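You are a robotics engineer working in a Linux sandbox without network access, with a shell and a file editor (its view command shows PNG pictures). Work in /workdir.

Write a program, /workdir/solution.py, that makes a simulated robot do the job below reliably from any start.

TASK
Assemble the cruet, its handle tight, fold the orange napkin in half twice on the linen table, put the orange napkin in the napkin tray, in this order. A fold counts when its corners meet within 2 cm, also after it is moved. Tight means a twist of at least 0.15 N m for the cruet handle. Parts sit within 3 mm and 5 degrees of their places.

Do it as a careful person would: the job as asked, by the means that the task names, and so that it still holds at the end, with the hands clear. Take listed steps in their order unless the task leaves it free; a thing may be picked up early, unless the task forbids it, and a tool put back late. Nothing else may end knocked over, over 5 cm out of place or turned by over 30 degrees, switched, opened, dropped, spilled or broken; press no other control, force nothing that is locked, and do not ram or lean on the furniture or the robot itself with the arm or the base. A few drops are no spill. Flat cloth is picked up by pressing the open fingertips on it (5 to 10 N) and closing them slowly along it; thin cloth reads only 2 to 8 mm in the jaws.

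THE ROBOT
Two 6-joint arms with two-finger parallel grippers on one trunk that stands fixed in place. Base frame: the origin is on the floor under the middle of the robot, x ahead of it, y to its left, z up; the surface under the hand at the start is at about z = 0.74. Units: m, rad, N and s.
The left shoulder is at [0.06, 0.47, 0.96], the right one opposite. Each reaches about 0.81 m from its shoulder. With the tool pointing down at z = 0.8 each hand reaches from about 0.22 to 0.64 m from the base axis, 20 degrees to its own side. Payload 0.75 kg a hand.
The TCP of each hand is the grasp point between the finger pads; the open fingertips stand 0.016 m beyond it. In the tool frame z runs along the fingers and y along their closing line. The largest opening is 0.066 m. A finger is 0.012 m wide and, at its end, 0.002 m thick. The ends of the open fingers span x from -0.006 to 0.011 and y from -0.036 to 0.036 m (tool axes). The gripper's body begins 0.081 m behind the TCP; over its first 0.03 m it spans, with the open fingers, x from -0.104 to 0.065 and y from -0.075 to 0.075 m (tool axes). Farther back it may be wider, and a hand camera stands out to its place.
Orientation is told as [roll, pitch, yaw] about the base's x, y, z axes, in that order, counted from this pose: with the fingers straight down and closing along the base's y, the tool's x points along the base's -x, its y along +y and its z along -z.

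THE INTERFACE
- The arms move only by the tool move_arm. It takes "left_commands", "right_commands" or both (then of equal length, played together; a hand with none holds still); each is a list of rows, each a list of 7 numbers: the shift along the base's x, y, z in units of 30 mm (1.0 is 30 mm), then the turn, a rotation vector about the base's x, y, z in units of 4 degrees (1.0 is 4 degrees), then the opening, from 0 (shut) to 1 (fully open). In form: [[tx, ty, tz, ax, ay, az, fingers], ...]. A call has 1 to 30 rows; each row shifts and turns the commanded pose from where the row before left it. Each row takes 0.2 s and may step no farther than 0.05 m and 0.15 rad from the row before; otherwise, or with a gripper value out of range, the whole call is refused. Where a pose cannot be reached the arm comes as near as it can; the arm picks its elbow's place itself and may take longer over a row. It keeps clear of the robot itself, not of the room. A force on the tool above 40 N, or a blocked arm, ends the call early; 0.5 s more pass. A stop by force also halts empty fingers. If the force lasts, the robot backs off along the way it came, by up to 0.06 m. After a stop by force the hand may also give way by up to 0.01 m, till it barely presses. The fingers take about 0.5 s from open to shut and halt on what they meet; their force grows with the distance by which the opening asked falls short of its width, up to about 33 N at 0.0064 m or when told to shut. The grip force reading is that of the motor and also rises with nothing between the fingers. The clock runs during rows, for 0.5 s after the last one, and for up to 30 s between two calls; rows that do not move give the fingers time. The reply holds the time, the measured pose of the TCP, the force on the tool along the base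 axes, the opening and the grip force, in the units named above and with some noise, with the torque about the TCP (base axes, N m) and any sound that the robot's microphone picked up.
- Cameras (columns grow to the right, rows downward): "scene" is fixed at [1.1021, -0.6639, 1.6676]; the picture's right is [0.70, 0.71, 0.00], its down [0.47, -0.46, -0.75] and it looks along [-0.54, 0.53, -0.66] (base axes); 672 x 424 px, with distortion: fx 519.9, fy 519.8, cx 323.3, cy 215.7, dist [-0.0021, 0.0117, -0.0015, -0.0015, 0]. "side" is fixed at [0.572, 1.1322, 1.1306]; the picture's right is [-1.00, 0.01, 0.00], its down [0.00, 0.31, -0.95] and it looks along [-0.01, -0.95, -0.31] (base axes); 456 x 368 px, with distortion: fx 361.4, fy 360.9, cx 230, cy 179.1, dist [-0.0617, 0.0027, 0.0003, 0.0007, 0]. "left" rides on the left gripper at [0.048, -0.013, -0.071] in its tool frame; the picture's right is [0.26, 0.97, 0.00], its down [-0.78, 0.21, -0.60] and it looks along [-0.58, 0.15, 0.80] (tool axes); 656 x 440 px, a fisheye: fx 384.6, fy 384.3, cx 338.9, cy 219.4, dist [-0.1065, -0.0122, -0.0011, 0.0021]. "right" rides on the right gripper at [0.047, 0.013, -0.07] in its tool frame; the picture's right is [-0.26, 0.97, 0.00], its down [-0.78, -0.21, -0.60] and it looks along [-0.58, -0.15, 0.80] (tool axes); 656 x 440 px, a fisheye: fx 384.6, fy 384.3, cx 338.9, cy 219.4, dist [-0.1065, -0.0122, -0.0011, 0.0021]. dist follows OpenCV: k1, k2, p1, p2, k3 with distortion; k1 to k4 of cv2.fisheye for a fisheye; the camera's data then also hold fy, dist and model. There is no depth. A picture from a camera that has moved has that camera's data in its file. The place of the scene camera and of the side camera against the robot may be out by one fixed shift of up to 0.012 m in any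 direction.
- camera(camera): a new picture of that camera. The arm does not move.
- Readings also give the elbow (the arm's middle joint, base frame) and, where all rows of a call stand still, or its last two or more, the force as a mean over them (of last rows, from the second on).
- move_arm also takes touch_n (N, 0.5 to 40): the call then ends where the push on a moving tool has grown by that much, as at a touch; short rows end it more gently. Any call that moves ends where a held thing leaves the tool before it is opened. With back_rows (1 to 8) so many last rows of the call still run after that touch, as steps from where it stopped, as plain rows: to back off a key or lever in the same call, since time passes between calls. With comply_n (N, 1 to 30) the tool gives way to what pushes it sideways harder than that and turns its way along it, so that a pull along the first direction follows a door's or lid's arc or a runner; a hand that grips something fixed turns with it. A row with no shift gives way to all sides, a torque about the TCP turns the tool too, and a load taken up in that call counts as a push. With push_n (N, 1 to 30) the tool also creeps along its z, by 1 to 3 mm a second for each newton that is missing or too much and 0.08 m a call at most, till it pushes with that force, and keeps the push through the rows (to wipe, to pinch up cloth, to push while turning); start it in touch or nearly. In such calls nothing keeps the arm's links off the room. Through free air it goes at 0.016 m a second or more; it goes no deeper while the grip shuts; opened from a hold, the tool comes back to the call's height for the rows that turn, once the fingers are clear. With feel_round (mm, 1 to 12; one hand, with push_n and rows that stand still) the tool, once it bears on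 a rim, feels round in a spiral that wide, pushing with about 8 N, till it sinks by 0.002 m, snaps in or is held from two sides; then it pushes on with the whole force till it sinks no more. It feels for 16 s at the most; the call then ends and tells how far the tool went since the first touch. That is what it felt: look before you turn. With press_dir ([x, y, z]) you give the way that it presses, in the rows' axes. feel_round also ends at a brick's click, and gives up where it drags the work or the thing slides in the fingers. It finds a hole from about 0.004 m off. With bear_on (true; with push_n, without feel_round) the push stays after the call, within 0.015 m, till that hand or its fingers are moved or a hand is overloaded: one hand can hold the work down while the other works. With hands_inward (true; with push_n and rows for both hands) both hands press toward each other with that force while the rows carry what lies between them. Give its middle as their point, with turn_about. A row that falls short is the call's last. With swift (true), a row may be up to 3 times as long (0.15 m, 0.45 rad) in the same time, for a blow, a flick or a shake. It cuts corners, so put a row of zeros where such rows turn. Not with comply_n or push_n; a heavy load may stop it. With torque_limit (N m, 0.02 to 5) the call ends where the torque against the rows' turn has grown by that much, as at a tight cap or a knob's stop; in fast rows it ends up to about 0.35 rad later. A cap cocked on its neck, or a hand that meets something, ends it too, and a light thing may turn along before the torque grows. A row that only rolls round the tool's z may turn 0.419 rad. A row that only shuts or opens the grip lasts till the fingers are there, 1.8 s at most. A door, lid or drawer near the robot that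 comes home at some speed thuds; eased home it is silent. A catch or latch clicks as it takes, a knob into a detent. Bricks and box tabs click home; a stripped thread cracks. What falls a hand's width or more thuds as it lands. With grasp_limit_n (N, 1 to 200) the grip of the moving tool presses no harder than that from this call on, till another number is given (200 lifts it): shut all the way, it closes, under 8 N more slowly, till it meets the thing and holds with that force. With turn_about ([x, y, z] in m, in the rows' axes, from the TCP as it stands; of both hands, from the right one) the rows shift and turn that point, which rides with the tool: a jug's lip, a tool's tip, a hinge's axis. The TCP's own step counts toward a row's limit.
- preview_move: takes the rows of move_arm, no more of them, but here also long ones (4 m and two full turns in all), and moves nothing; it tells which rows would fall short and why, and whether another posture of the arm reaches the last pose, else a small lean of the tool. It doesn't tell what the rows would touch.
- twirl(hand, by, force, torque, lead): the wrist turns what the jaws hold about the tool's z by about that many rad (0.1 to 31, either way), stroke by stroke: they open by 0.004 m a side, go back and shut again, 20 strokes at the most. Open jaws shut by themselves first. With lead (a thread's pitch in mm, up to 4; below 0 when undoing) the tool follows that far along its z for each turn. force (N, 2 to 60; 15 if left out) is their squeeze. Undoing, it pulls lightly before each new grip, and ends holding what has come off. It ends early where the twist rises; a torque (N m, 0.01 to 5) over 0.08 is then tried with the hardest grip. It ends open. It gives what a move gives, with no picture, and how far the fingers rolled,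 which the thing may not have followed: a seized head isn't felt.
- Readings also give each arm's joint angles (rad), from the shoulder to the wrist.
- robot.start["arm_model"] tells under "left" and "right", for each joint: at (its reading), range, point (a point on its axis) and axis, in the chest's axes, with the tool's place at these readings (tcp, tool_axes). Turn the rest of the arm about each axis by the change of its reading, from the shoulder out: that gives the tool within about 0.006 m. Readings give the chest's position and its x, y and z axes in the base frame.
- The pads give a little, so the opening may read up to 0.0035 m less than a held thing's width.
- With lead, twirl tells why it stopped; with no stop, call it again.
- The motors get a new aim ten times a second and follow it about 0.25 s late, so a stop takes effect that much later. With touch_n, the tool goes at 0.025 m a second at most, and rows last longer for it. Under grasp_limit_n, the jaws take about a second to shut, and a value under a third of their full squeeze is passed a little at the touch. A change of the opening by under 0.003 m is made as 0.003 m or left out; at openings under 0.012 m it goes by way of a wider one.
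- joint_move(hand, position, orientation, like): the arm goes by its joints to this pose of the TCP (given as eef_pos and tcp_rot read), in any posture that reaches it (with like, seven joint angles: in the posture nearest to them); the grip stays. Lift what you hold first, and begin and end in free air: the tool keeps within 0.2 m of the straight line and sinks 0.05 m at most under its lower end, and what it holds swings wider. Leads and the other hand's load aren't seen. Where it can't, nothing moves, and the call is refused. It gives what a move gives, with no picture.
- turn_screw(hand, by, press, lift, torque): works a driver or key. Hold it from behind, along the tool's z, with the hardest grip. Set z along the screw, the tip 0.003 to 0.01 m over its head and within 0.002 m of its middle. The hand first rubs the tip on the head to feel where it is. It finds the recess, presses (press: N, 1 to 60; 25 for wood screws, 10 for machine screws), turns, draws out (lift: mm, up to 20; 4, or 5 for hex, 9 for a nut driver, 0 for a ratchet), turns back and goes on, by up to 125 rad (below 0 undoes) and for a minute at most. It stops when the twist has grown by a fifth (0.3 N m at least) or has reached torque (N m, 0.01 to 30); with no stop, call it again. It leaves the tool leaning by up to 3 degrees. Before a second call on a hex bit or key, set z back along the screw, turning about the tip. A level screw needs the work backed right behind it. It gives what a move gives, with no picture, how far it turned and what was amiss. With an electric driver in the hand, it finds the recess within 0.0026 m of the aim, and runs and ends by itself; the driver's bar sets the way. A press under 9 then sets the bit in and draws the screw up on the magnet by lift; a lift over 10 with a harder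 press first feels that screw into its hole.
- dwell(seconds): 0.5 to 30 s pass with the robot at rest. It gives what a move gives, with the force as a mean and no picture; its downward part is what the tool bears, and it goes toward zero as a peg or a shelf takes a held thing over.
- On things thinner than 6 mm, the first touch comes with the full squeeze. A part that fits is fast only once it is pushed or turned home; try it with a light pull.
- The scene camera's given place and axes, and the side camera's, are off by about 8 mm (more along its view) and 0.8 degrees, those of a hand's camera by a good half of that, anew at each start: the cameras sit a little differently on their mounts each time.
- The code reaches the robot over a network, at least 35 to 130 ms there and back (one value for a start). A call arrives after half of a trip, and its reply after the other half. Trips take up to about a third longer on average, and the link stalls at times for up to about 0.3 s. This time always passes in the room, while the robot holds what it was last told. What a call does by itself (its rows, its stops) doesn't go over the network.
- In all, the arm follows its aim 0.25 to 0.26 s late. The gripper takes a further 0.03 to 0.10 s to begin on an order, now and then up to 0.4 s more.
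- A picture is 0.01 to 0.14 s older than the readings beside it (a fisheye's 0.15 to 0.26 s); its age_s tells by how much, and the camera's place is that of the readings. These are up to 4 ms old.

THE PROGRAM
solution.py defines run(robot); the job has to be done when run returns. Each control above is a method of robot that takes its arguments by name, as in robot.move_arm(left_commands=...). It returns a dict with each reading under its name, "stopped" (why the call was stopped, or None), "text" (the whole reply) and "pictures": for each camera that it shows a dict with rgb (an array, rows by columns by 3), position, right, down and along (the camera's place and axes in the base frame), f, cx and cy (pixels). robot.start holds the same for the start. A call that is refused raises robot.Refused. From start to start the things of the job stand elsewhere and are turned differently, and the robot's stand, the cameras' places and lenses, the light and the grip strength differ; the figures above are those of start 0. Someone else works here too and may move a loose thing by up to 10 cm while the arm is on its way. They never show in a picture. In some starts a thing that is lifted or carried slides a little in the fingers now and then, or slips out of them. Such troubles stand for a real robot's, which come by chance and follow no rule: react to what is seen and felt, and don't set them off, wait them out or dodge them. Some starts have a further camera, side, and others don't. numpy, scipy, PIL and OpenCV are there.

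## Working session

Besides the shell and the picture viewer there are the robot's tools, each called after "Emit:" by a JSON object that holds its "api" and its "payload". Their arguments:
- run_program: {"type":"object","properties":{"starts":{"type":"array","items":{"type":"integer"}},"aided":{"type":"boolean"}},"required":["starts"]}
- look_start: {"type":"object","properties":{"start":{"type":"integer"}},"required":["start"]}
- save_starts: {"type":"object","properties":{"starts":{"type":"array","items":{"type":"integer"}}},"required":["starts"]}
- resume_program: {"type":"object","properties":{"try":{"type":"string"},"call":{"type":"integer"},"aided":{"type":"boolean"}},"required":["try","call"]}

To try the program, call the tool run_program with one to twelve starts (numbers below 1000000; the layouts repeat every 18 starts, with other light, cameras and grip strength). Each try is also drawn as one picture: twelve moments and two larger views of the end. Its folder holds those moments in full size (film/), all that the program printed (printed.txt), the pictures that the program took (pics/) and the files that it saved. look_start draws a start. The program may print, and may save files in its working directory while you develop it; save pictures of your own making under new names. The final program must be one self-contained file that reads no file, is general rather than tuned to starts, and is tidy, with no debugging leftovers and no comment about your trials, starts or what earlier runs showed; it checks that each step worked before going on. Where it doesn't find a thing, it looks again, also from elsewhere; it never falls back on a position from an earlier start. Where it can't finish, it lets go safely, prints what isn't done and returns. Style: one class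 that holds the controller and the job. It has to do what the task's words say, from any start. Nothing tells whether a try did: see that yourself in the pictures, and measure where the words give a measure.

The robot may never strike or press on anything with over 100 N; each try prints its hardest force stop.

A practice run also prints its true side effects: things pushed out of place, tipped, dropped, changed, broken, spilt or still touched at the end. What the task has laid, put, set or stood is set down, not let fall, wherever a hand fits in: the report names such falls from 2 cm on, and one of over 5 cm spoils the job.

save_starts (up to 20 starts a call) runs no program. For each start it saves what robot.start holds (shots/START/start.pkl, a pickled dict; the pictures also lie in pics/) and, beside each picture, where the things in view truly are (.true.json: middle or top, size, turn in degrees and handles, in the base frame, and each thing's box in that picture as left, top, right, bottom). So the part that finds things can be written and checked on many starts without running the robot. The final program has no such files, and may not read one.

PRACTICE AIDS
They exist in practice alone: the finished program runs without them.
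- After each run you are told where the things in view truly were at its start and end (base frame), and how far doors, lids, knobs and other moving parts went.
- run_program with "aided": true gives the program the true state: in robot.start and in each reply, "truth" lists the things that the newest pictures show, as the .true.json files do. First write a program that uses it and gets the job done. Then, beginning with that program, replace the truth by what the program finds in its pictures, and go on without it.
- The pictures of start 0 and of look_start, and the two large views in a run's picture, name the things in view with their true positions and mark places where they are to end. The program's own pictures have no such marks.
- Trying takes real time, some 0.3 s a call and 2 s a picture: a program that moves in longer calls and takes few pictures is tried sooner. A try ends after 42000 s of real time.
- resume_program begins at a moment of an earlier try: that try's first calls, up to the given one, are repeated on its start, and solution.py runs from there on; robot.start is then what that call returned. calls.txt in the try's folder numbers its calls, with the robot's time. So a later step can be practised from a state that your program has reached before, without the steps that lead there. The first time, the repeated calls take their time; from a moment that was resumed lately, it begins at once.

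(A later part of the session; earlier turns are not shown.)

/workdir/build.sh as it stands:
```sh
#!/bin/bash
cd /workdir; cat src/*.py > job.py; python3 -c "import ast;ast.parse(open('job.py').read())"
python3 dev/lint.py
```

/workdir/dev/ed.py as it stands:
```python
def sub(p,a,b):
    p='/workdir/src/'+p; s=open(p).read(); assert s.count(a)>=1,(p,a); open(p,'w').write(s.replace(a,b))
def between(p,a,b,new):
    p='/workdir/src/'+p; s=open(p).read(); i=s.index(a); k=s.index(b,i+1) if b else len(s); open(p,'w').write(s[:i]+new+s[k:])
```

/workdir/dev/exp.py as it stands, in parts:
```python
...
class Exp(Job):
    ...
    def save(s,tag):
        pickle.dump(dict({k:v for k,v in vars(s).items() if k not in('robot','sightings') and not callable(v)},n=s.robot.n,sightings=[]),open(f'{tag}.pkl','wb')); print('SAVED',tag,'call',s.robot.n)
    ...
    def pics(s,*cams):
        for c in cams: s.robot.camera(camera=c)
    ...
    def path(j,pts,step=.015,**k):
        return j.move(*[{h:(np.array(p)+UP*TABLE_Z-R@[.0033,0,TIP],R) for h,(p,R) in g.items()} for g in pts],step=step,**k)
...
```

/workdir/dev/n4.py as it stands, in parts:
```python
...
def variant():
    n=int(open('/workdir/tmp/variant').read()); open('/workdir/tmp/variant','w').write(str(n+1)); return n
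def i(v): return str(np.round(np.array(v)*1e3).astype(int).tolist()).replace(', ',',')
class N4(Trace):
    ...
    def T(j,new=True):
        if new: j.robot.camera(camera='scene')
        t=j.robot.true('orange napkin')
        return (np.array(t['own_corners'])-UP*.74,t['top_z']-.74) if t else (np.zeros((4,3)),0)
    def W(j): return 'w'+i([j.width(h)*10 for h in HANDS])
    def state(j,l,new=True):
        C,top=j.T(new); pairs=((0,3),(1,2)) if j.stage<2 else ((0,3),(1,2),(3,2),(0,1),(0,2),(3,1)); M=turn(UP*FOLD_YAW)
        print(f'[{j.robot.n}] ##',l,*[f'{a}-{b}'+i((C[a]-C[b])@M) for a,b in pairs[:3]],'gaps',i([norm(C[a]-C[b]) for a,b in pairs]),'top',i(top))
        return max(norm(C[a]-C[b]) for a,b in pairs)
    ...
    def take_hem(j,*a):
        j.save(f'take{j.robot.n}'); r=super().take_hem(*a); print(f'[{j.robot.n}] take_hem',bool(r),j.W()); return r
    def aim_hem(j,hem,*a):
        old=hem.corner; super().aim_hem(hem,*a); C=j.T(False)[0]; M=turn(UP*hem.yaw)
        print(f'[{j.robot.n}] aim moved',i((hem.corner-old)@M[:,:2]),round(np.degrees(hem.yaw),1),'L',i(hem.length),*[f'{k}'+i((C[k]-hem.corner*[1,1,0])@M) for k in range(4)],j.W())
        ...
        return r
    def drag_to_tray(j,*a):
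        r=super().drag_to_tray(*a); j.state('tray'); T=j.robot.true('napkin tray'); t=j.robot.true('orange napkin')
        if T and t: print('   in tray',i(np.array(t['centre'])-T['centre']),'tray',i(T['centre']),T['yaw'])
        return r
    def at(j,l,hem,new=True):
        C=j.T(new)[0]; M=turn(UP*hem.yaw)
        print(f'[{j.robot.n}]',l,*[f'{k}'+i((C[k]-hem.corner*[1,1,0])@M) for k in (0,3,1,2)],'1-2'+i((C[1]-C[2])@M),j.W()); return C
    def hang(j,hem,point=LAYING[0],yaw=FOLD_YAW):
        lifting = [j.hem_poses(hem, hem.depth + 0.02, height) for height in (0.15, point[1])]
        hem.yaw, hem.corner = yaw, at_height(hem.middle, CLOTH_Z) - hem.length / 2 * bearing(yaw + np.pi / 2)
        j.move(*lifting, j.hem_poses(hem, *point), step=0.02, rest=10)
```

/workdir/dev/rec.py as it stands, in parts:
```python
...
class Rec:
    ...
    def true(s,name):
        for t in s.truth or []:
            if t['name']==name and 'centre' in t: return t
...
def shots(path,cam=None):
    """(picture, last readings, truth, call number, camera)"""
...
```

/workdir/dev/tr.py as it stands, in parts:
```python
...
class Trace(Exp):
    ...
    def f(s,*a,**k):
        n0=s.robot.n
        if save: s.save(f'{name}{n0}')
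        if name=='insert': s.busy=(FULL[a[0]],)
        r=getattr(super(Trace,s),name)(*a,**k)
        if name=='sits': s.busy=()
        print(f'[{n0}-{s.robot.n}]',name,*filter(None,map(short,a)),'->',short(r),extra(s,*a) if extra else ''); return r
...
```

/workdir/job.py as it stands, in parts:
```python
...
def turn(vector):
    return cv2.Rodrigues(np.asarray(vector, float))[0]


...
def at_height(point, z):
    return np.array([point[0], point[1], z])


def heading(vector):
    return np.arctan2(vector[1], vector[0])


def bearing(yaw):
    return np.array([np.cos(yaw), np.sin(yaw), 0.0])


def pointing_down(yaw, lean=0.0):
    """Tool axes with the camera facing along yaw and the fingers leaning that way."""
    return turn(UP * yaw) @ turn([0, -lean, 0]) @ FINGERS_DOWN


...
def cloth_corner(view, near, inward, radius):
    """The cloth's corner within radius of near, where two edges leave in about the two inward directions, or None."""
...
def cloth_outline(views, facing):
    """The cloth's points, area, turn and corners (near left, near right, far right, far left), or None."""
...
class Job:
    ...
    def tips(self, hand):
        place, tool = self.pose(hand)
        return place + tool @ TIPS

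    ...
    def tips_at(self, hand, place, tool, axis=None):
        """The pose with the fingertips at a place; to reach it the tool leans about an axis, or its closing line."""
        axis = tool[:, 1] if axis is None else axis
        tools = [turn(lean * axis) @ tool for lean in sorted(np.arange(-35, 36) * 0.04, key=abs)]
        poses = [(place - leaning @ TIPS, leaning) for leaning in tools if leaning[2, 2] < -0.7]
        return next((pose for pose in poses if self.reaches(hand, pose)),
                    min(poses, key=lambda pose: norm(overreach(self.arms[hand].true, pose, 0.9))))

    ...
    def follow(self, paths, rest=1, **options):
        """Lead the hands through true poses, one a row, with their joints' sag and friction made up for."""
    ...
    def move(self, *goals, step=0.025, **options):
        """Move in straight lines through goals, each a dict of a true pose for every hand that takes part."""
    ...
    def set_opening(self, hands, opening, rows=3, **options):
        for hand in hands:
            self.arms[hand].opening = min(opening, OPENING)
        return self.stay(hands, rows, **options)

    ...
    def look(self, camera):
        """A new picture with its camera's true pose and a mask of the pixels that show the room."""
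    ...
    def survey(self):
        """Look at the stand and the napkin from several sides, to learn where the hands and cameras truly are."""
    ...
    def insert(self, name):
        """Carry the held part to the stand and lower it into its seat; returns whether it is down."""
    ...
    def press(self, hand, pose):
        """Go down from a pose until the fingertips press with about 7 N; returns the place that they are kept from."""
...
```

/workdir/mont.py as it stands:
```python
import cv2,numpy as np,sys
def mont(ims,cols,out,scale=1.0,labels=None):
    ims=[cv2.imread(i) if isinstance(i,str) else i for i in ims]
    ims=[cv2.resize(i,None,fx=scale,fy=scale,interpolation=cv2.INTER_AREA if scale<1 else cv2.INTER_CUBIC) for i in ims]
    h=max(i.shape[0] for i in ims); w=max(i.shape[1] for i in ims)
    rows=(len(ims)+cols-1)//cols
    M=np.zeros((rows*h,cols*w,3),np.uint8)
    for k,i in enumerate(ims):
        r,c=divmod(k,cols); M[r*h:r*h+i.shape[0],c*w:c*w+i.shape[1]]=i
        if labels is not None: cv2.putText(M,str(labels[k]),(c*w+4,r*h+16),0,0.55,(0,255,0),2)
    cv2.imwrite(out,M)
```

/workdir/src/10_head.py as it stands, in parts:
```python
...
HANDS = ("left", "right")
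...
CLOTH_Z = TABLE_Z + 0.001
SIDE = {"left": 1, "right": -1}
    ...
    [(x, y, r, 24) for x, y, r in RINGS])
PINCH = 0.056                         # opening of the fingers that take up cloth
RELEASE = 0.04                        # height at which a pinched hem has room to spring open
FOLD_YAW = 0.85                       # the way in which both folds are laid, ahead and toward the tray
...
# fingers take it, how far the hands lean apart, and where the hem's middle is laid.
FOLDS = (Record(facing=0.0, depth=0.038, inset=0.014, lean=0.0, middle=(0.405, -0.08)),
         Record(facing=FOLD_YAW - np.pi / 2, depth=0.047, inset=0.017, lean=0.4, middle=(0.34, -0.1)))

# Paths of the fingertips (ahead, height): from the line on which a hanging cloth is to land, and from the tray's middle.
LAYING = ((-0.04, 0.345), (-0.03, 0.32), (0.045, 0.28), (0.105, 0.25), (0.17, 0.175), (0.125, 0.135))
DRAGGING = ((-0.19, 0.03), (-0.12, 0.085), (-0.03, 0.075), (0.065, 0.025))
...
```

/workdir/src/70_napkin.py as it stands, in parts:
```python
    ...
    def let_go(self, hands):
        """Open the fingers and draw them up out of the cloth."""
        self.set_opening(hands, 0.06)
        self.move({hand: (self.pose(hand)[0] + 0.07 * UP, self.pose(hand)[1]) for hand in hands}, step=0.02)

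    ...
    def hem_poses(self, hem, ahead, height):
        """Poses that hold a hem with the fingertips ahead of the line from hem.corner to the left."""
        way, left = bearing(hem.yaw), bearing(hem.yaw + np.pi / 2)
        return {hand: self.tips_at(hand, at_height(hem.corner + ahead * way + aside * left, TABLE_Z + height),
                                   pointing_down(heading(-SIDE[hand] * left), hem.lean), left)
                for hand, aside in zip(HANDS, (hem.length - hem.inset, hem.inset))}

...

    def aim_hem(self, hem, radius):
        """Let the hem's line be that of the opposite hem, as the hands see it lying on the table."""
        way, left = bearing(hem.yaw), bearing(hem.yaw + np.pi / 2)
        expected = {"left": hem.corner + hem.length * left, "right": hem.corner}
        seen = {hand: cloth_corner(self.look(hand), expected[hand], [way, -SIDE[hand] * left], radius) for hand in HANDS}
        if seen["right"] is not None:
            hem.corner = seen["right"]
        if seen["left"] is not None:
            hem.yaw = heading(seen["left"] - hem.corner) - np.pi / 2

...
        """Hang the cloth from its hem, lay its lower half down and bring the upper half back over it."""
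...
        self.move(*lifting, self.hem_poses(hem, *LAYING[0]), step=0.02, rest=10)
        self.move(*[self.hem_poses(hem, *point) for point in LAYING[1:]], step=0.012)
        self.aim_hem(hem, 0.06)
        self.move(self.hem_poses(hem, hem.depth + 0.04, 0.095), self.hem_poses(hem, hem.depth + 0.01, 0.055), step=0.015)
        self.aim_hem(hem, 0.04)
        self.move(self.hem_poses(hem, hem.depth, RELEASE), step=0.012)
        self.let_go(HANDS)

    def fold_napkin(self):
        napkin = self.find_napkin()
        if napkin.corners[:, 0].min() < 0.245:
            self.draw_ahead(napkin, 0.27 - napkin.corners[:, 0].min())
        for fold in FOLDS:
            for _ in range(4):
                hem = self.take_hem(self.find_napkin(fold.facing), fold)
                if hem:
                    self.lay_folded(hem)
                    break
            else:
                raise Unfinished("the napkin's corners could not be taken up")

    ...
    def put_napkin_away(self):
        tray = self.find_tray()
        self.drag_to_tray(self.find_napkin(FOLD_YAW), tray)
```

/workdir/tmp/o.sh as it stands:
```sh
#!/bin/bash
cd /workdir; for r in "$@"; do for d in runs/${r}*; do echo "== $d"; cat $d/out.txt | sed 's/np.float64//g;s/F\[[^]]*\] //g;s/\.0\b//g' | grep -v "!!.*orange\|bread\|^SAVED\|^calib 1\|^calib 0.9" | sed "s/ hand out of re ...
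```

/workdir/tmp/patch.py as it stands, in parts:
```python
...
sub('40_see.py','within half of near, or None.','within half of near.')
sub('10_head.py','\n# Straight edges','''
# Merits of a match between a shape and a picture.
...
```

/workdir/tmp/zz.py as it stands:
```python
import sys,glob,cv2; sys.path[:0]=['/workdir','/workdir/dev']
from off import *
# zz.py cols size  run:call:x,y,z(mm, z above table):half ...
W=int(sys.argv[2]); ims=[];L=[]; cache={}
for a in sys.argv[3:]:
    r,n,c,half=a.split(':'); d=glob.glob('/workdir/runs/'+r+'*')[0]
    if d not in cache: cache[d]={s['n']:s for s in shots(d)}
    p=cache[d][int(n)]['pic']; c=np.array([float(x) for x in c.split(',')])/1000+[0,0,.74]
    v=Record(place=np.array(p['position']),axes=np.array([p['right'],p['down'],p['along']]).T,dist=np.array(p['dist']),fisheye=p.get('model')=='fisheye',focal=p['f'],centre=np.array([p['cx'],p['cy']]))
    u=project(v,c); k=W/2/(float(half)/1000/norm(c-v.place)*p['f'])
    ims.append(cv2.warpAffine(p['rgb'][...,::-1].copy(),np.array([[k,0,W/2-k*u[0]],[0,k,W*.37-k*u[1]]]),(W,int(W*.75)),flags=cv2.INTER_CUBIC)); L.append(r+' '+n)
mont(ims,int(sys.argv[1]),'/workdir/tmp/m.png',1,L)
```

Emit:
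{"api": "resume_program", "payload": {"try": "074_start4", "call": 93, "aided": true}}

```text
start 4: the program ran to its end; ended at 138 s after 15 calls; force stops 0; side effects: dinner napkin is still touched; picture: runs/075_start4/film.png
truly, at the start (base frame, m): salt pot middle [0.355, -0.272, 0.775], turned -90.0 degrees; pepper pot middle [0.355, -0.342, 0.775], turned -90.0 degrees; oregano pot middle [0.433, -0.45, 0.775], turned -90.0 degrees; mustard pot middle [0.352, -0.418, 0.775], turned -90.0 degrees; cruet column middle [0.5, -0.45, 0.771], turned -90.0 degrees; cruet handle middle [0.55, -0.42, 0.764], turned -90.0 degrees; orange napkin middle [0.414, -0.021, 0.741], its own corners [[0.21, 0.126, 0.741], [0.27, -0.225, 0.741], [0.616, -0.164, 0.741], [0.558, 0.178, 0.741]], 98% lying open; linen table top [0.545, -0.02, 0.74], turned -90.0 degrees; napkin tray top [0.445, 0.32, 0.745], turned -90.0 degrees; cruet tray middle [0.445, -0.36, 0.746], turned -90.0 degrees; cruet stand middle [0.489, -0.324, 0.783], turned -90.0 degrees; napkin tray middle [0.445, 0.32, 0.755], turned -90.0 degrees
truly, at the end (base frame, m): salt pot middle [0.355, -0.272, 0.775], turned -90.0 degrees; pepper pot middle [0.355, -0.342, 0.775], turned -90.0 degrees; oregano pot middle [0.433, -0.45, 0.775], turned -90.0 degrees; mustard pot middle [0.352, -0.418, 0.775], turned -90.0 degrees; cruet column middle [0.5, -0.45, 0.771], turned -90.0 degrees; cruet handle middle [0.55, -0.42, 0.764], turned -90.0 degrees; orange napkin middle [0.42, -0.003, 0.803], its own corners [[0.496, -0.031, 0.948], [0.401, -0.146, 0.745], [0.38, -0.156, 0.741], [0.516, -0.027, 0.912]], 27% lying open; linen table top [0.545, -0.02, 0.74], turned -90.0 degrees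; napkin tray top [0.445, 0.32, 0.745], turned -90.0 degrees; napkin tray middle [0.445, 0.32, 0.755], turned -90.0 degrees; cruet stand middle [0.489, -0.324, 0.783], turned -90.0 degrees; cruet tray middle [0.445, -0.36, 0.746], turned -90.0 degrees
```

Emit:
{"api": "resume_program", "payload": {"try": "074_start0", "call": 77, "aided": true}}

```text
start 0: the program ran to its end; ended at 117 s after 15 calls; force stops 0; side effects: dinner napkin is still touched; picture: runs/076_start0/film.png
truly, at the start (base frame, m): salt pot middle [0.355, -0.272, 0.775], turned -90.0 degrees; pepper pot middle [0.355, -0.342, 0.775], turned -90.0 degrees; oregano pot middle [0.433, -0.45, 0.775], turned -90.0 degrees; mustard pot middle [0.352, -0.418, 0.775], turned -90.0 degrees; cruet column middle [0.5, -0.45, 0.771], turned -90.0 degrees; cruet handle middle [0.55, -0.42, 0.764], turned -90.0 degrees; orange napkin middle [0.452, 0.001, 0.741], its own corners [[0.273, 0.178, 0.741], [0.278, -0.178, 0.741], [0.629, -0.172, 0.741], [0.625, 0.174, 0.741]], 98% lying open; linen table top [0.545, -0.02, 0.74], turned -90.0 degrees; napkin tray top [0.445, 0.32, 0.745], turned -90.0 degrees; cruet tray middle [0.445, -0.36, 0.746], turned -90.0 degrees; cruet stand middle [0.489, -0.324, 0.783], turned -90.0 degrees; napkin tray middle [0.445, 0.32, 0.755], turned -90.0 degrees
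truly, at the end (base frame, m): salt pot middle [0.355, -0.272, 0.775], turned -90.0 degrees; pepper pot middle [0.355, -0.342, 0.775], turned -90.0 degrees; oregano pot middle [0.433, -0.45, 0.775], turned -90.0 degrees; mustard pot middle [0.352, -0.418, 0.775], turned -90.0 degrees; cruet column middle [0.5, -0.45, 0.771], turned -90.0 degrees; cruet handle middle [0.55, -0.42, 0.764], turned -90.0 degrees; orange napkin middle [0.418, -0.002, 0.806], its own corners [[0.511, -0.027, 0.923], [0.399, -0.153, 0.745], [0.384, -0.156, 0.744], [0.501, -0.012, 0.91]], 27% lying open; linen table top [0.545, -0.02, 0.74], turned -90.0 degrees; napkin tray top [0.445, 0.32, 0.745], turned -90.0 degrees; napkin tray middle [0.445, 0.32, 0.755], turned -90.0 degrees; cruet stand middle [0.489, -0.324, 0.783], turned -90.0 degrees; cruet tray middle [0.445, -0.36, 0.746], turned -90.0 degrees
```

```bash
cd /workdir && tmp/o.sh 075 076; python3 tmp/zz.py 4 320 075:98:320,-130,180:230 075:103:350,-100,150:230 076:82:320,-130,180:230 076:87:350,-100,150:230 2>&1 | tail -1
```

```text
== runs/075_start4
[94] held 0[47,15,88] 3[47,3,49] 1[342,2,1] 2[351,8,1] 1-2[-9,-6,0] w[28,21]
[97] hang 0[-42,16,380] 3[-40,3,341] 1[-32,14,30] 2[-31,18,12] 1-2[-1,-3,18] w[28,21]
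[100] (-0.03, 0.32) 0[-31,16,353] 3[-30,3,314] 1[-25,14,2] 2[-46,16,1] 1-2[20,-2,1] w[28,21]
[102] (0.008, 0.3) 0[6,18,335] 3[8,5,296] 1[-24,15,0] 2[-44,14,1] 1-2[21,1,-1] w[28,21]
[104] (0.045, 0.28) 0[43,17,317] 3[44,3,278] 1[-23,16,1] 2[-47,16,1] 1-2[24,0,0] w[28,21]
[106] (0.105, 0.25) 0[95,17,280] 3[105,5,242] 1[8,11,5] 2[-14,20,1] 1-2[22,-9,4] w[28,21]
[108] (0.17, 0.175) 0[155,16,208] 3[171,4,172] 1[6,12,5] 2[-16,21,1] 1-2[21,-9,4] w[28,21]
== runs/076_start0
[78] held 0[48,5,57] 3[44,23,44] 1[343,6,1] 2[349,8,1] 1-2[-7,-2,0] w[24,22]
[81] hang 0[-40,3,353] 3[-41,21,339] 1[-36,8,30] 2[-39,10,27] 1-2[3,-2,3] w[22,22]
[84] (-0.03, 0.32) 0[-30,3,327] 3[-31,21,313] 1[-25,3,5] 2[-26,6,1] 1-2[1,-3,4] w[22,22]
[86] (0.008, 0.3) 0[8,3,308] 3[8,20,294] 1[-12,1,1] 2[-26,7,1] 1-2[14,-7,0] w[22,22]
[88] (0.045, 0.28) 0[45,2,287] 3[45,21,273] 1[-12,4,3] 2[-25,12,2] 1-2[13,-9,1] w[22,22]
[90] (0.105, 0.25) 0[104,3,258] 3[106,21,244] 1[-8,5,4] 2[-21,14,3] 1-2[13,-9,1] w[22,22]
[92] (0.17, 0.175) 0[168,3,183] 3[172,20,170] 1[-1,4,5] 2[-13,14,4] 1-2[12,-9,1] w[22,22]
KeyError: 103
```

```bash
cd /workdir
cat tmp/jaws.py; cat > tmp/crop.py <<'E'
import sys,glob,cv2,os; sys.path[:0]=['/workdir','/workdir/dev']
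from mont import mont; from rec import *
# usage: crop.py cols scale x0,y0,x1,y1 run:call,call ...
ims=[]; L=[]; x0,y0,x1,y1=map(int,sys.argv[3].split(','))
for a in sys.argv[4:]:
    r,cs=a.split(':'); d=glob.glob('/workdir/runs/'+r+'*')[0]; A=shots(d); S={s['n']:s for s in A}
    for s in ([s for s in A if s['cam']==cs and s['n']] if cs.isalpha() else [S[int(c)] for c in cs.split(',')]):
        ims.append((255*(s['pic']['rgb'][y0:y1,x0:x1,::-1]/255)**.8).astype('uint8')); L.append(f"{r} {s['n']}")
mont(ims,int(sys.argv[1]),'/workdir/tmp/m.png',float(sys.argv[2]),L)
E
python3 tmp/crop.py 4 1.2 200,60,466,360 074_start0:77,83 074_start4:93,99 074_start1:88,94 074_start2:77,83
```

```text
import sys,glob,cv2,os; sys.path[:0]=['/workdir','/workdir/dev']
from mont import mont; from rec import *
ims=[];L=[]
for r in sys.argv[2:]:
    for s in shots(glob.glob('/workdir/runs/'+r+'*')[0]):
        if s['cam']==sys.argv[1] and s['n']: ims.append(s['pic']['rgb'][50:270,140:500,::-1].copy()); L.append(f"{r} {s['n']}")
mont(ims,4,'/workdir/tmp/m.png',1,L)
```

View /workdir/tmp/m.png

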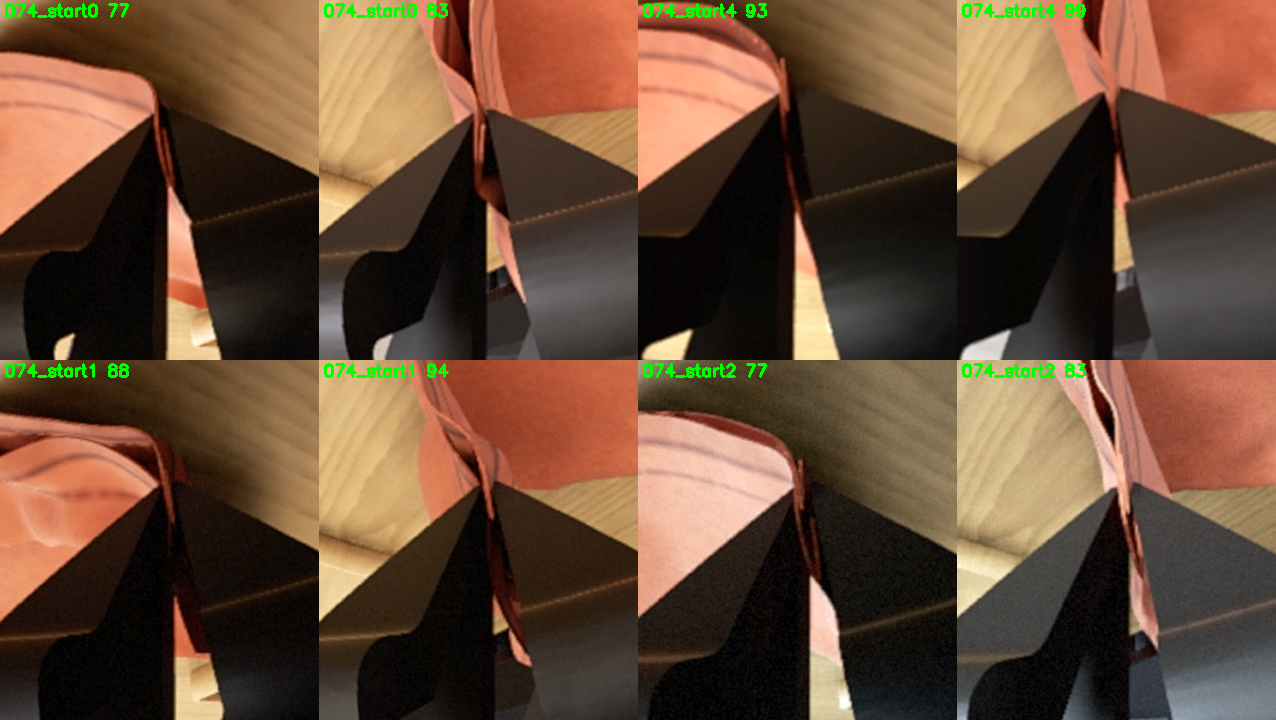

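```bash
cd /workdir && cat > dev/n5.py <<'E'
"""scoop experiments"""
from n4 import *
class N5(N4):
    tilts=(.07,.02); wide=PINCH; steps=False; stall=.0045; give=.003
    def bite_pose(self, hand, bite, height, opening=None):
        opening=self.wide if opening is None else opening
        spot = bite.edge + bite.inset * bite.along + (bite.depth - opening / 2) * bite.inward + height * UP
        tilt = np.interp(opening, [0, self.wide], self.tilts) * np.cross(bite.inward, UP)
        return self.tips_at(hand, spot, turn(tilt) @ pointing_down(heading(bite.along), bite.lean))
    def show(j,l,b):
        j.pics('right'); C=j.T(False)[0]; M=np.array([b.inward,b.along,UP]).T; e=b.edge*[1,1,0]
        print(f'[{j.robot.n}]',l,*[f'{k}'+i((C[k]-e)@M) for k in (0,3)],'tips',i((j.tips('right')-e-UP*.74)@M),j.W(),'F',j.reading['right_wrist_force'])
    def pinch(self, bites):
        for h in bites: self.arms[h].opening=self.wide
        self.move({hand: self.bite_pose(hand, bite, 0.014) for hand, bite in bites.items()}, step=0.015)
        paths, openings = {}, np.linspace(self.wide, 0, 9)
        for hand, bite in bites.items():
            place, tool = self.bite_pose(hand, bite, 0.009)
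            give = self.give * (bite.inward - bearing(heading(place - self.arms[hand].true.points[0])))
            shift = self.press(hand, (place, tool)) - place - tool @ TIPS + give
            paths[hand] = [(place + shift, tool) for place, tool in (self.bite_pose(hand, bite, 0.009, opening) for opening in openings)]
        self.show('down',bites['right'])
        if self.steps:
            for k in (1,3,5):
                self.follow({h:p[k:k+2] for h,p in paths.items()},rest=0,openings=openings[k:k+2]); self.show(k,bites['right'])
            self.follow({h:p[7:] for h,p in paths.items()},rest=5,openings=openings[7:])
        else: self.follow(paths, rest=5, openings=openings)
        self.show('shut',bites['right'])
    def true_napkin(j):
        "strip as find_napkin gave it"
        return cloth_outline([j.look(c) for c in ('scene',*HANDS)],FOLDS[1].facing)
E
cat > solution.py <<'E'
import sys; sys.path[:0]=['/workdir/dev']
from n5 import *
def run(robot):
    j=N5(robot,'074_start2/take64'); j.steps=True; f=FOLDS[1]; f.inset=(.017,.005)[variant()]
    hem=j.take_hem(j.true_napkin(),f); j.hang(hem); j.at('hang',hem)
E
echo 0 > tmp/variant
```

```text
(no output)
```

Emit:
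{"api": "resume_program", "payload": {"try": "074_start2", "call": 64, "aided": true}}

```text
start 2: the program ran to its end; ended at 105 s after 27 calls; force stops 0; side effects: dinner napkin is still touched; picture: runs/077_start2/film.png
truly, at the start (base frame, m): salt pot middle [0.355, -0.272, 0.775], turned -90.0 degrees; pepper pot middle [0.355, -0.342, 0.775], turned -90.0 degrees; oregano pot middle [0.433, -0.45, 0.775], turned -90.0 degrees; mustard pot middle [0.352, -0.418, 0.775], turned -90.0 degrees; cruet column middle [0.5, -0.45, 0.771], turned -90.0 degrees; cruet handle middle [0.55, -0.42, 0.764], turned -90.0 degrees; orange napkin middle [0.46, -0.042, 0.741], its own corners [[0.285, 0.139, 0.741], [0.283, -0.217, 0.741], [0.634, -0.219, 0.741], [0.637, 0.128, 0.741]], 97% lying open; linen table top [0.545, -0.02, 0.74], turned -90.0 degrees; napkin tray top [0.445, 0.32, 0.745], turned -90.0 degrees; cruet tray middle [0.445, -0.36, 0.746], turned -90.0 degrees; cruet stand middle [0.489, -0.324, 0.783], turned -90.0 degrees; napkin tray middle [0.445, 0.32, 0.755], turned -90.0 degrees
truly, at the end (base frame, m): salt pot middle [0.355, -0.272, 0.775], turned -90.0 degrees; pepper pot middle [0.355, -0.342, 0.775], turned -90.0 degrees; oregano pot middle [0.433, -0.45, 0.775], turned -90.0 degrees; mustard pot middle [0.352, -0.418, 0.775], turned -90.0 degrees; cruet column middle [0.5, -0.45, 0.771], turned -90.0 degrees; cruet handle middle [0.55, -0.42, 0.764], turned -90.0 degrees; orange napkin middle [0.324, -0.146, 0.934], its own corners [[0.374, -0.191, 1.097], [0.41, -0.196, 0.774], [0.392, -0.195, 0.754], [0.377, -0.193, 1.083]], 6% lying open; linen table top [0.545, -0.02, 0.74], turned -90.0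 degrees; napkin tray top [0.445, 0.32, 0.745], turned -90.0 degrees; cruet stand middle [0.489, -0.324, 0.783], turned -90.0 degrees; cruet tray middle [0.445, -0.36, 0.746], turned -90.0 degrees
```

Emit:
{"api": "resume_program", "payload": {"try": "074_start2", "call": 64, "aided": true}}

```text
start 2: the program crashed; ended at 101 s after 26 calls; force stops 0; side effects: none; picture: runs/078_start2/film.png
truly, at the start (base frame, m): salt pot middle [0.355, -0.272, 0.775], turned -90.0 degrees; pepper pot middle [0.355, -0.342, 0.775], turned -90.0 degrees; oregano pot middle [0.433, -0.45, 0.775], turned -90.0 degrees; mustard pot middle [0.352, -0.418, 0.775], turned -90.0 degrees; cruet column middle [0.5, -0.45, 0.771], turned -90.0 degrees; cruet handle middle [0.55, -0.42, 0.764], turned -90.0 degrees; orange napkin middle [0.46, -0.042, 0.741], its own corners [[0.285, 0.139, 0.741], [0.283, -0.217, 0.741], [0.634, -0.219, 0.741], [0.637, 0.128, 0.741]], 97% lying open; linen table top [0.545, -0.02, 0.74], turned -90.0 degrees; napkin tray top [0.445, 0.32, 0.745], turned -90.0 degrees; cruet tray middle [0.445, -0.36, 0.746], turned -90.0 degrees; cruet stand middle [0.489, -0.324, 0.783], turned -90.0 degrees; napkin tray middle [0.445, 0.32, 0.755], turned -90.0 degrees
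truly, at the end (base frame, m): salt pot middle [0.355, -0.272, 0.775], turned -90.0 degrees; pepper pot middle [0.355, -0.342, 0.775], turned -90.0 degrees; oregano pot middle [0.433, -0.45, 0.775], turned -90.0 degrees; mustard pot middle [0.352, -0.418, 0.775], turned -90.0 degrees; cruet column middle [0.5, -0.45, 0.771], turned -90.0 degrees; cruet handle middle [0.55, -0.42, 0.764], turned -90.0 degrees; orange napkin middle [0.439, -0.039, 0.742], its own corners [[0.251, 0.016, 0.741], [0.514, -0.209, 0.741], [0.525, -0.216, 0.741], [0.259, 0.005, 0.741]], 50% lying open; linen table top [0.545, -0.02, 0.74], turned -90.0 degrees; napkin tray top [0.445, 0.32, 0.745], turned -90.0 degrees; napkin tray middle [0.445, 0.32, 0.755], turned -90.0 degrees; cruet stand middle [0.489, -0.324, 0.783], turned -90.0 degrees; cruet tray middle [0.445, -0.36, 0.746], turned -90.0 degrees
Traceback (most recent call last):
  File "solution.py", line 5, in run
    hem=j.take_hem(j.true_napkin(),f); j.hang(hem); j.at('hang',hem)
                                       ~~~~~~^^^^^
  File "/workdir/dev/n4.py", line 50, in hang
    lifting = [j.hem_poses(hem, hem.depth + 0.02, height) for height in (0.15, point[1])]
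                                ^^^^^^^^^
AttributeError: 'NoneType' object has no attribute 'depth'
```

```bash
cd /workdir && tmp/o.sh 077 078; python3 tmp/crop.py 4 0.72 110,40,560,320 077:right 078:right
```

```text
== runs/077_start2
[77] down 0[-1,8,2] 3[10,-2,1] tips [19,20,2] w[558,555] F [-3.6, -8.2, 8.6]
[79] 1 0[7,9,4] 3[9,-3,1] tips [25,18,2] w[406,415] F [3.3, 10.5, -3.6]
[81] 3 0[26,6,10] 3[26,-1,0] tips [34,18,2] w[270,264] F [2.4, 9.1, -4.4]
[83] 5 0[36,5,17] 3[36,3,1] tips [40,18,2] w[130,143] F [3.4, 9.2, 0.1]
[85] shut 0[46,7,15] 3[47,4,1] tips [45,19,2] w[102,22] F [1.5, 9.7, -0.2]
[88] take_hem True w[102,22]
[91] hang 0[-46,3,357] 3[-45,-1,343] 1[-26,-27,34] 2[-37,-13,14] 1-2[11,-14,20] w[102,22]
== runs/078_start2
[78] down 0[1,2,1] 3[9,-4,1] tips [19,6,1] w[561,555] F [-3.5, -9.4, 6.5]
[80] 1 0[-2,2,1] 3[8,-4,1] tips [25,3,1] w[431,418] F [2.4, 10.4, -5]
  ** [81] stopped in row 2 (left hand): the held thing left the tool; the commanded pose is now the measured one
[82] 3 0[3,-1,1] 3[20,-5,0] tips [30,2,1] w[288,276] F [0.8, 0.2, 0]
[84] 5 0[0,-1,1] 3[13,-4,1] tips [43,6,4] w[127,136] F [2.1, 9.5, -6.9]
[86] shut 0[0,-1,1] 3[13,-4,1] tips [50,6,5] w[0,0] F [3.6, 10.7, -6.7]
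[90] take_hem False w[598,598]
```

View /workdir/tmp/m.png

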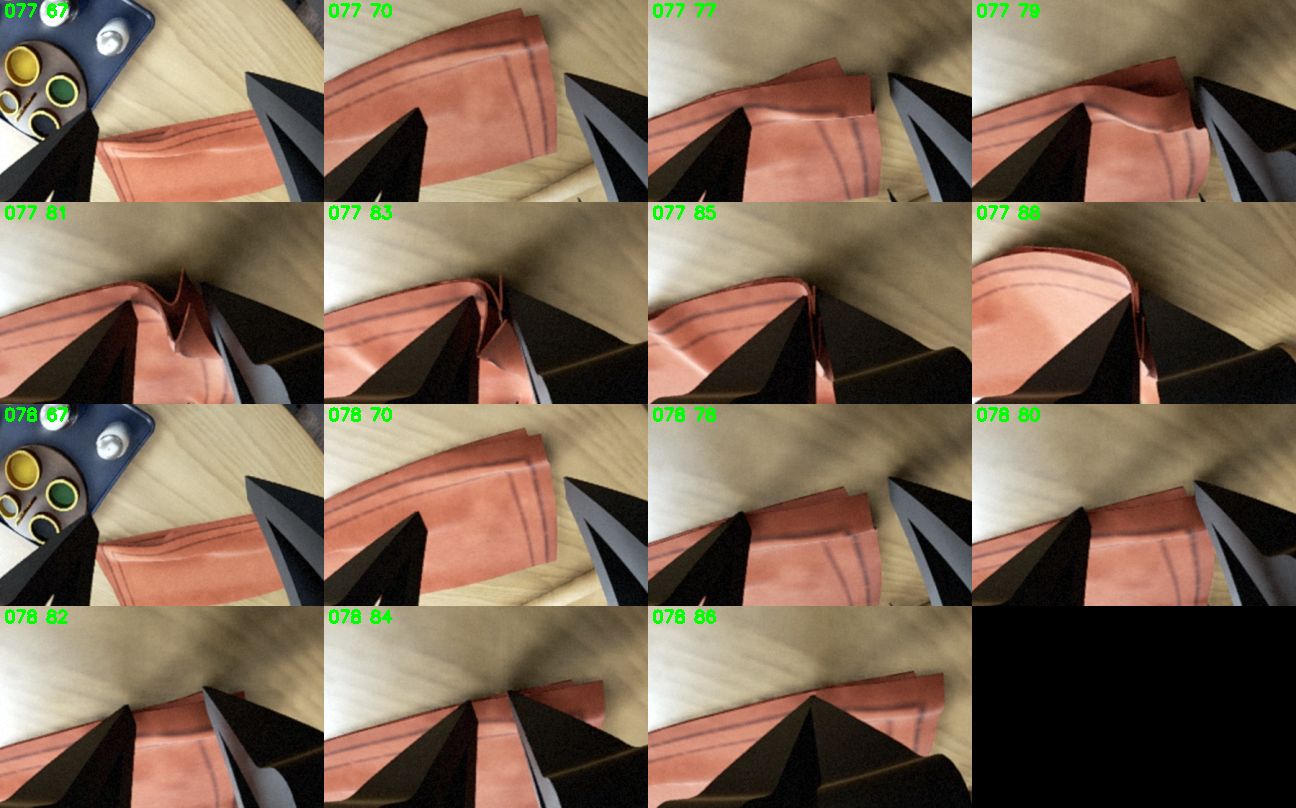

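```bash
cd /workdir
python3 - <<'E'
import sys; sys.path.insert(0,'dev')
from ed import *
f='70_napkin.py'
between(f,"    def aim_hem(self","    def fold_napkin(self",'''    def aim_hem(self, hem, radius):
        """Let the hem's line be that of the opposite hem, as the hands see it lying on the table."""
        way, left = bearing(hem.yaw), bearing(hem.yaw + np.pi / 2)
        views, seen = [self.look(hand) for hand in HANDS], {}
        for hand, expected in zip(HANDS, (hem.corner + hem.length * left, hem.corner)):
            corners = [cloth_corner(view, expected, [way, -SIDE[hand] * left], radius) for view in views]
            if any(corner is not None for corner in corners):
                seen[hand] = np.mean([corner for corner in corners if corner is not None], 0)
        if len(seen) == 2:
            hem.yaw = heading(seen["left"] - seen["right"]) - np.pi / 2
        if seen:
            hem.corner = seen["right"] if "right" in seen else seen["left"] - hem.length * left

    def lay_folded(self, hem):
        """Hang the cloth from its hem, lay its lower half down and bring the upper half back over it."""
        lifting = [self.hem_poses(hem, hem.depth + 0.02, height) for height in (0.15, LAYING[0][1])]
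        hem.yaw, hem.corner = FOLD_YAW, at_height(hem.middle, CLOTH_Z) - hem.length / 2 * bearing(FOLD_YAW + np.pi / 2)
        self.move(*lifting, self.hem_poses(hem, *LAYING[0]), step=0.02, rest=10)
        self.move(*[self.hem_poses(hem, *point) for point in LAYING[1:]], step=0.012)
        self.aim_hem(hem, 0.06)
        self.move(self.hem_poses(hem, hem.spring + 0.035, 0.09), self.hem_poses(hem, hem.spring + 0.015, 0.06), step=0.015)
        self.aim_hem(hem, 0.04)
        self.move(self.hem_poses(hem, hem.spring, RELEASE), step=0.012)
        self.let_go(HANDS)
        self.smooth(hem)

    def smooth(self, hem):
        """Skim the fingertips over the cloth toward its hem, so that the pinched corners lie out flat."""
        self.set_opening(HANDS, 0.0)
        self.move(self.hem_poses(hem, 0.11, 0.04), self.hem_poses(hem, 0.1, hem.skim), self.hem_poses(hem, -0.02, hem.skim),
                  self.hem_poses(hem, -0.02, 0.08), step=0.01)

''')
sub(f,"zip(HANDS, (hem.length - hem.inset, hem.inset))}","zip(HANDS, (hem.length - hem.inset + 0.003, hem.inset - 0.003))}")
sub('10_head.py',"inset=0.014, lean=0.0, middle=(0.405, -0.08)","inset=0.014, lean=0.0, middle=(0.39, -0.085), spring=0.046, skim=0.005")
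sub('10_head.py',"depth=0.047, inset=0.017, lean=0.4, middle=(0.34, -0.1)","depth=0.049, inset=0.017, lean=0.4, middle=(0.33, -0.1), spring=0.06, skim=0.009")
sub('10_head.py',"PINCH = 0.056","PINCH = 0.058")
sub('10_head.py',"((-0.04, 0.345), (-0.03, 0.32), (0.045, 0.28), (0.105, 0.25), (0.17, 0.175), (0.125, 0.135))","((0.0, 0.35), (0.03, 0.28), (0.07, 0.245), (0.16, 0.16), (0.125, 0.13))")
sub('../dev/n4.py',"    def drag_to_tray(j","""    def smooth(j,hem):
        j.stage+=1; j.state('released'); j.stage-=1; j.save(f'smooth{j.robot.n}'); super().smooth(hem)
    def move(j,*a,**k):
        r=super().move(*a,**k)
        if k.get('rest')==10: j.at('hang',j.hem)
        return r
    def drag_to_tray(j""")
E
./build.sh; cat > tmp/whole.py <<'E'
import sys; sys.path[:0]=['/workdir/dev']
from n4 import *
def run(robot):
    j=N4(robot); j.survey(); j.save('survey')
    try: j.fold_napkin(); j.put_napkin_away()
    except Unfinished as e: print(e)
E
cp tmp/whole.py solution.py
```

```text
(no output)
```

Emit:
{"api": "run_program", "payload": {"starts": [0,1,2,3], "aided": true}}

```text
start 0: the program ran to its end; ended at 174 s after 118 calls; force stops 0; side effects: none; picture: runs/079_start0/film.png
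truly, at the start (base frame, m): salt pot middle [0.355, -0.272, 0.775], turned -90.0 degrees; pepper pot middle [0.355, -0.342, 0.775], turned -90.0 degrees; oregano pot middle [0.433, -0.45, 0.775], turned -90.0 degrees; mustard pot middle [0.352, -0.418, 0.775], turned -90.0 degrees; cruet column middle [0.5, -0.45, 0.771], turned -90.0 degrees; cruet handle middle [0.55, -0.42, 0.764], turned -90.0 degrees; orange napkin middle [0.452, 0.001, 0.741], its own corners [[0.273, 0.178, 0.741], [0.278, -0.178, 0.741], [0.629, -0.172, 0.741], [0.625, 0.174, 0.741]], 98% lying open; linen table top [0.545, -0.02, 0.74], turned -90.0 degrees; napkin tray top [0.445, 0.32, 0.745], turned -90.0 degrees; cruet tray middle [0.445, -0.36, 0.746], turned -90.0 degrees; cruet stand middle [0.489, -0.324, 0.783], turned -90.0 degrees; napkin tray middle [0.445, 0.32, 0.755], turned -90.0 degrees
truly, at the end (base frame, m): salt pot middle [0.355, -0.272, 0.775], turned -90.0 degrees; pepper pot middle [0.355, -0.342, 0.775], turned -90.0 degrees; oregano pot middle [0.433, -0.45, 0.775], turned -90.0 degrees; mustard pot middle [0.352, -0.418, 0.775], turned -90.0 degrees; cruet column middle [0.5, -0.45, 0.771], turned -90.0 degrees; cruet handle middle [0.55, -0.42, 0.764], turned -90.0 degrees; orange napkin middle [0.437, 0.294, 0.753], its own corners [[0.523, 0.261, 0.747], [0.512, 0.208, 0.777], [0.498, 0.199, 0.796], [0.477, 0.205, 0.78]], 26% lying open; linen table top [0.545, -0.02, 0.74], turned -90.0 degrees; napkin tray top [0.445, 0.32, 0.745], turned -90.0 degrees; napkin tray middle [0.445, 0.32, 0.755], turned -90.0 degrees; cruet tray middle [0.445, -0.36, 0.746], turned -90.0 degrees; cruet stand middle [0.489, -0.324, 0.783], turned -90.0 degrees

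start 1: the program ran to its end; ended at 167 s after 113 calls; force stops 0; side effects: none; picture: runs/079_start1/film.png
truly, at the start (base frame, m): salt pot middle [0.355, -0.272, 0.775], turned -90.0 degrees; pepper pot middle [0.355, -0.342, 0.775], turned -90.0 degrees; oregano pot middle [0.433, -0.45, 0.775], turned -90.0 degrees; mustard pot middle [0.352, -0.418, 0.775], turned -90.0 degrees; cruet column middle [0.5, -0.45, 0.771], turned -90.0 degrees; cruet handle middle [0.55, -0.42, 0.764], turned -90.0 degrees; orange napkin middle [0.421, -0.033, 0.741], its own corners [[0.259, 0.16, 0.741], [0.232, -0.195, 0.741], [0.582, -0.221, 0.741], [0.609, 0.124, 0.741]], 98% lying open; linen table top [0.545, -0.02, 0.74], turned -90.0 degrees; napkin tray top [0.445, 0.32, 0.745], turned -90.0 degrees; cruet tray middle [0.445, -0.36, 0.746], turned -90.0 degrees; cruet stand middle [0.489, -0.324, 0.783], turned -90.0 degrees; napkin tray middle [0.445, 0.32, 0.755], turned -90.0 degrees
truly, at the end (base frame, m): salt pot middle [0.355, -0.272, 0.775], turned -90.0 degrees; pepper pot middle [0.355, -0.342, 0.775], turned -90.0 degrees; oregano pot middle [0.433, -0.45, 0.775], turned -90.0 degrees; mustard pot middle [0.352, -0.418, 0.775], turned -90.0 degrees; cruet column middle [0.5, -0.45, 0.771], turned -90.0 degrees; cruet handle middle [0.55, -0.42, 0.764], turned -90.0 degrees; orange napkin middle [0.331, -0.023, 0.753], its own corners [[0.372, -0.105, 0.747], [0.377, -0.121, 0.755], [0.28, -0.049, 0.74], [0.393, -0.004, 0.745]], 26% lying open; linen table top [0.545, -0.02, 0.74], turned -90.0 degrees; napkin tray top [0.445, 0.32, 0.745], turned -90.0 degrees; napkin tray middle [0.445, 0.32, 0.755], turned -90.0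 degrees; cruet tray middle [0.445, -0.36, 0.746], turned -90.0 degrees; cruet stand middle [0.489, -0.324, 0.783], turned -90.0 degrees

start 2: the program ran to its end; ended at 136 s after 99 calls; force stops 0; side effects: none; picture: runs/079_start2/film.png
truly, at the start (base frame, m): salt pot middle [0.355, -0.272, 0.775], turned -90.0 degrees; pepper pot middle [0.355, -0.342, 0.775], turned -90.0 degrees; oregano pot middle [0.433, -0.45, 0.775], turned -90.0 degrees; mustard pot middle [0.352, -0.418, 0.775], turned -90.0 degrees; cruet column middle [0.5, -0.45, 0.771], turned -90.0 degrees; cruet handle middle [0.55, -0.42, 0.764], turned -90.0 degrees; orange napkin middle [0.46, -0.042, 0.741], its own corners [[0.285, 0.139, 0.741], [0.283, -0.217, 0.741], [0.634, -0.219, 0.741], [0.637, 0.128, 0.741]], 97% lying open; linen table top [0.545, -0.02, 0.74], turned -90.0 degrees; napkin tray top [0.445, 0.32, 0.745], turned -90.0 degrees; cruet tray middle [0.445, -0.36, 0.746], turned -90.0 degrees; cruet stand middle [0.489, -0.324, 0.783], turned -90.0 degrees; napkin tray middle [0.445, 0.32, 0.755], turned -90.0 degrees
truly, at the end (base frame, m): salt pot middle [0.355, -0.272, 0.775], turned -90.0 degrees; pepper pot middle [0.355, -0.342, 0.775], turned -90.0 degrees; oregano pot middle [0.433, -0.45, 0.775], turned -90.0 degrees; mustard pot middle [0.352, -0.418, 0.775], turned -90.0 degrees; cruet column middle [0.5, -0.45, 0.771], turned -90.0 degrees; cruet handle middle [0.55, -0.42, 0.764], turned -90.0 degrees; orange napkin middle [0.352, -0.05, 0.748], its own corners [[0.358, -0.178, 0.741], [0.404, -0.14, 0.747], [0.371, -0.161, 0.741], [0.378, -0.163, 0.741]], 25% lying open; linen table top [0.545, -0.02, 0.74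], turned -90.0 degrees; napkin tray top [0.445, 0.32, 0.745], turned -90.0 degrees; napkin tray middle [0.445, 0.32, 0.755], turned -90.0 degrees; cruet tray middle [0.445, -0.36, 0.746], turned -90.0 degrees; cruet stand middle [0.489, -0.324, 0.783], turned -90.0 degrees

start 3: the program ran to its end; ended at 161 s after 111 calls; force stops 0; side effects: none; picture: runs/079_start3/film.png
truly, at the start (base frame, m): salt pot middle [0.355, -0.272, 0.775], turned -90.0 degrees; pepper pot middle [0.355, -0.342, 0.775], turned -90.0 degrees; oregano pot middle [0.433, -0.45, 0.775], turned -90.0 degrees; mustard pot middle [0.352, -0.418, 0.775], turned -90.0 degrees; cruet column middle [0.5, -0.45, 0.771], turned -90.0 degrees; cruet handle middle [0.55, -0.42, 0.764], turned -90.0 degrees; orange napkin middle [0.42, -0.032, 0.741], its own corners [[0.253, 0.156, 0.741], [0.235, -0.199, 0.741], [0.586, -0.215, 0.741], [0.603, 0.131, 0.741]], 98% lying open; linen table top [0.545, -0.02, 0.74], turned -90.0 degrees; napkin tray top [0.445, 0.32, 0.745], turned -90.0 degrees; cruet tray middle [0.445, -0.36, 0.746], turned -90.0 degrees; cruet stand middle [0.489, -0.324, 0.783], turned -90.0 degrees; napkin tray middle [0.445, 0.32, 0.755], turned -90.0 degrees
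truly, at the end (base frame, m): salt pot middle [0.355, -0.272, 0.775], turned -90.0 degrees; pepper pot middle [0.355, -0.342, 0.775], turned -90.0 degrees; oregano pot middle [0.433, -0.45, 0.775], turned -90.0 degrees; mustard pot middle [0.352, -0.418, 0.775], turned -90.0 degrees; cruet column middle [0.5, -0.45, 0.771], turned -90.0 degrees; cruet handle middle [0.55, -0.42, 0.764], turned -90.0 degrees; orange napkin middle [0.403, -0.02, 0.746], its own corners [[0.388, -0.139, 0.741], [0.417, -0.101, 0.741], [0.392, -0.13, 0.741], [0.395, -0.115, 0.742]], 24% lying open; linen table top [0.545, -0.02, 0.74], turned -90.0 degrees; napkin tray top [0.445, 0.32, 0.745], turned -90.0 degrees; napkin tray middle [0.445, 0.32, 0.755], turned -90.0 degrees; cruet tray middle [0.445, -0.36, 0.746], turned -90.0 degrees; cruet stand middle [0.489, -0.324, 0.783], turned -90.0 degrees
```

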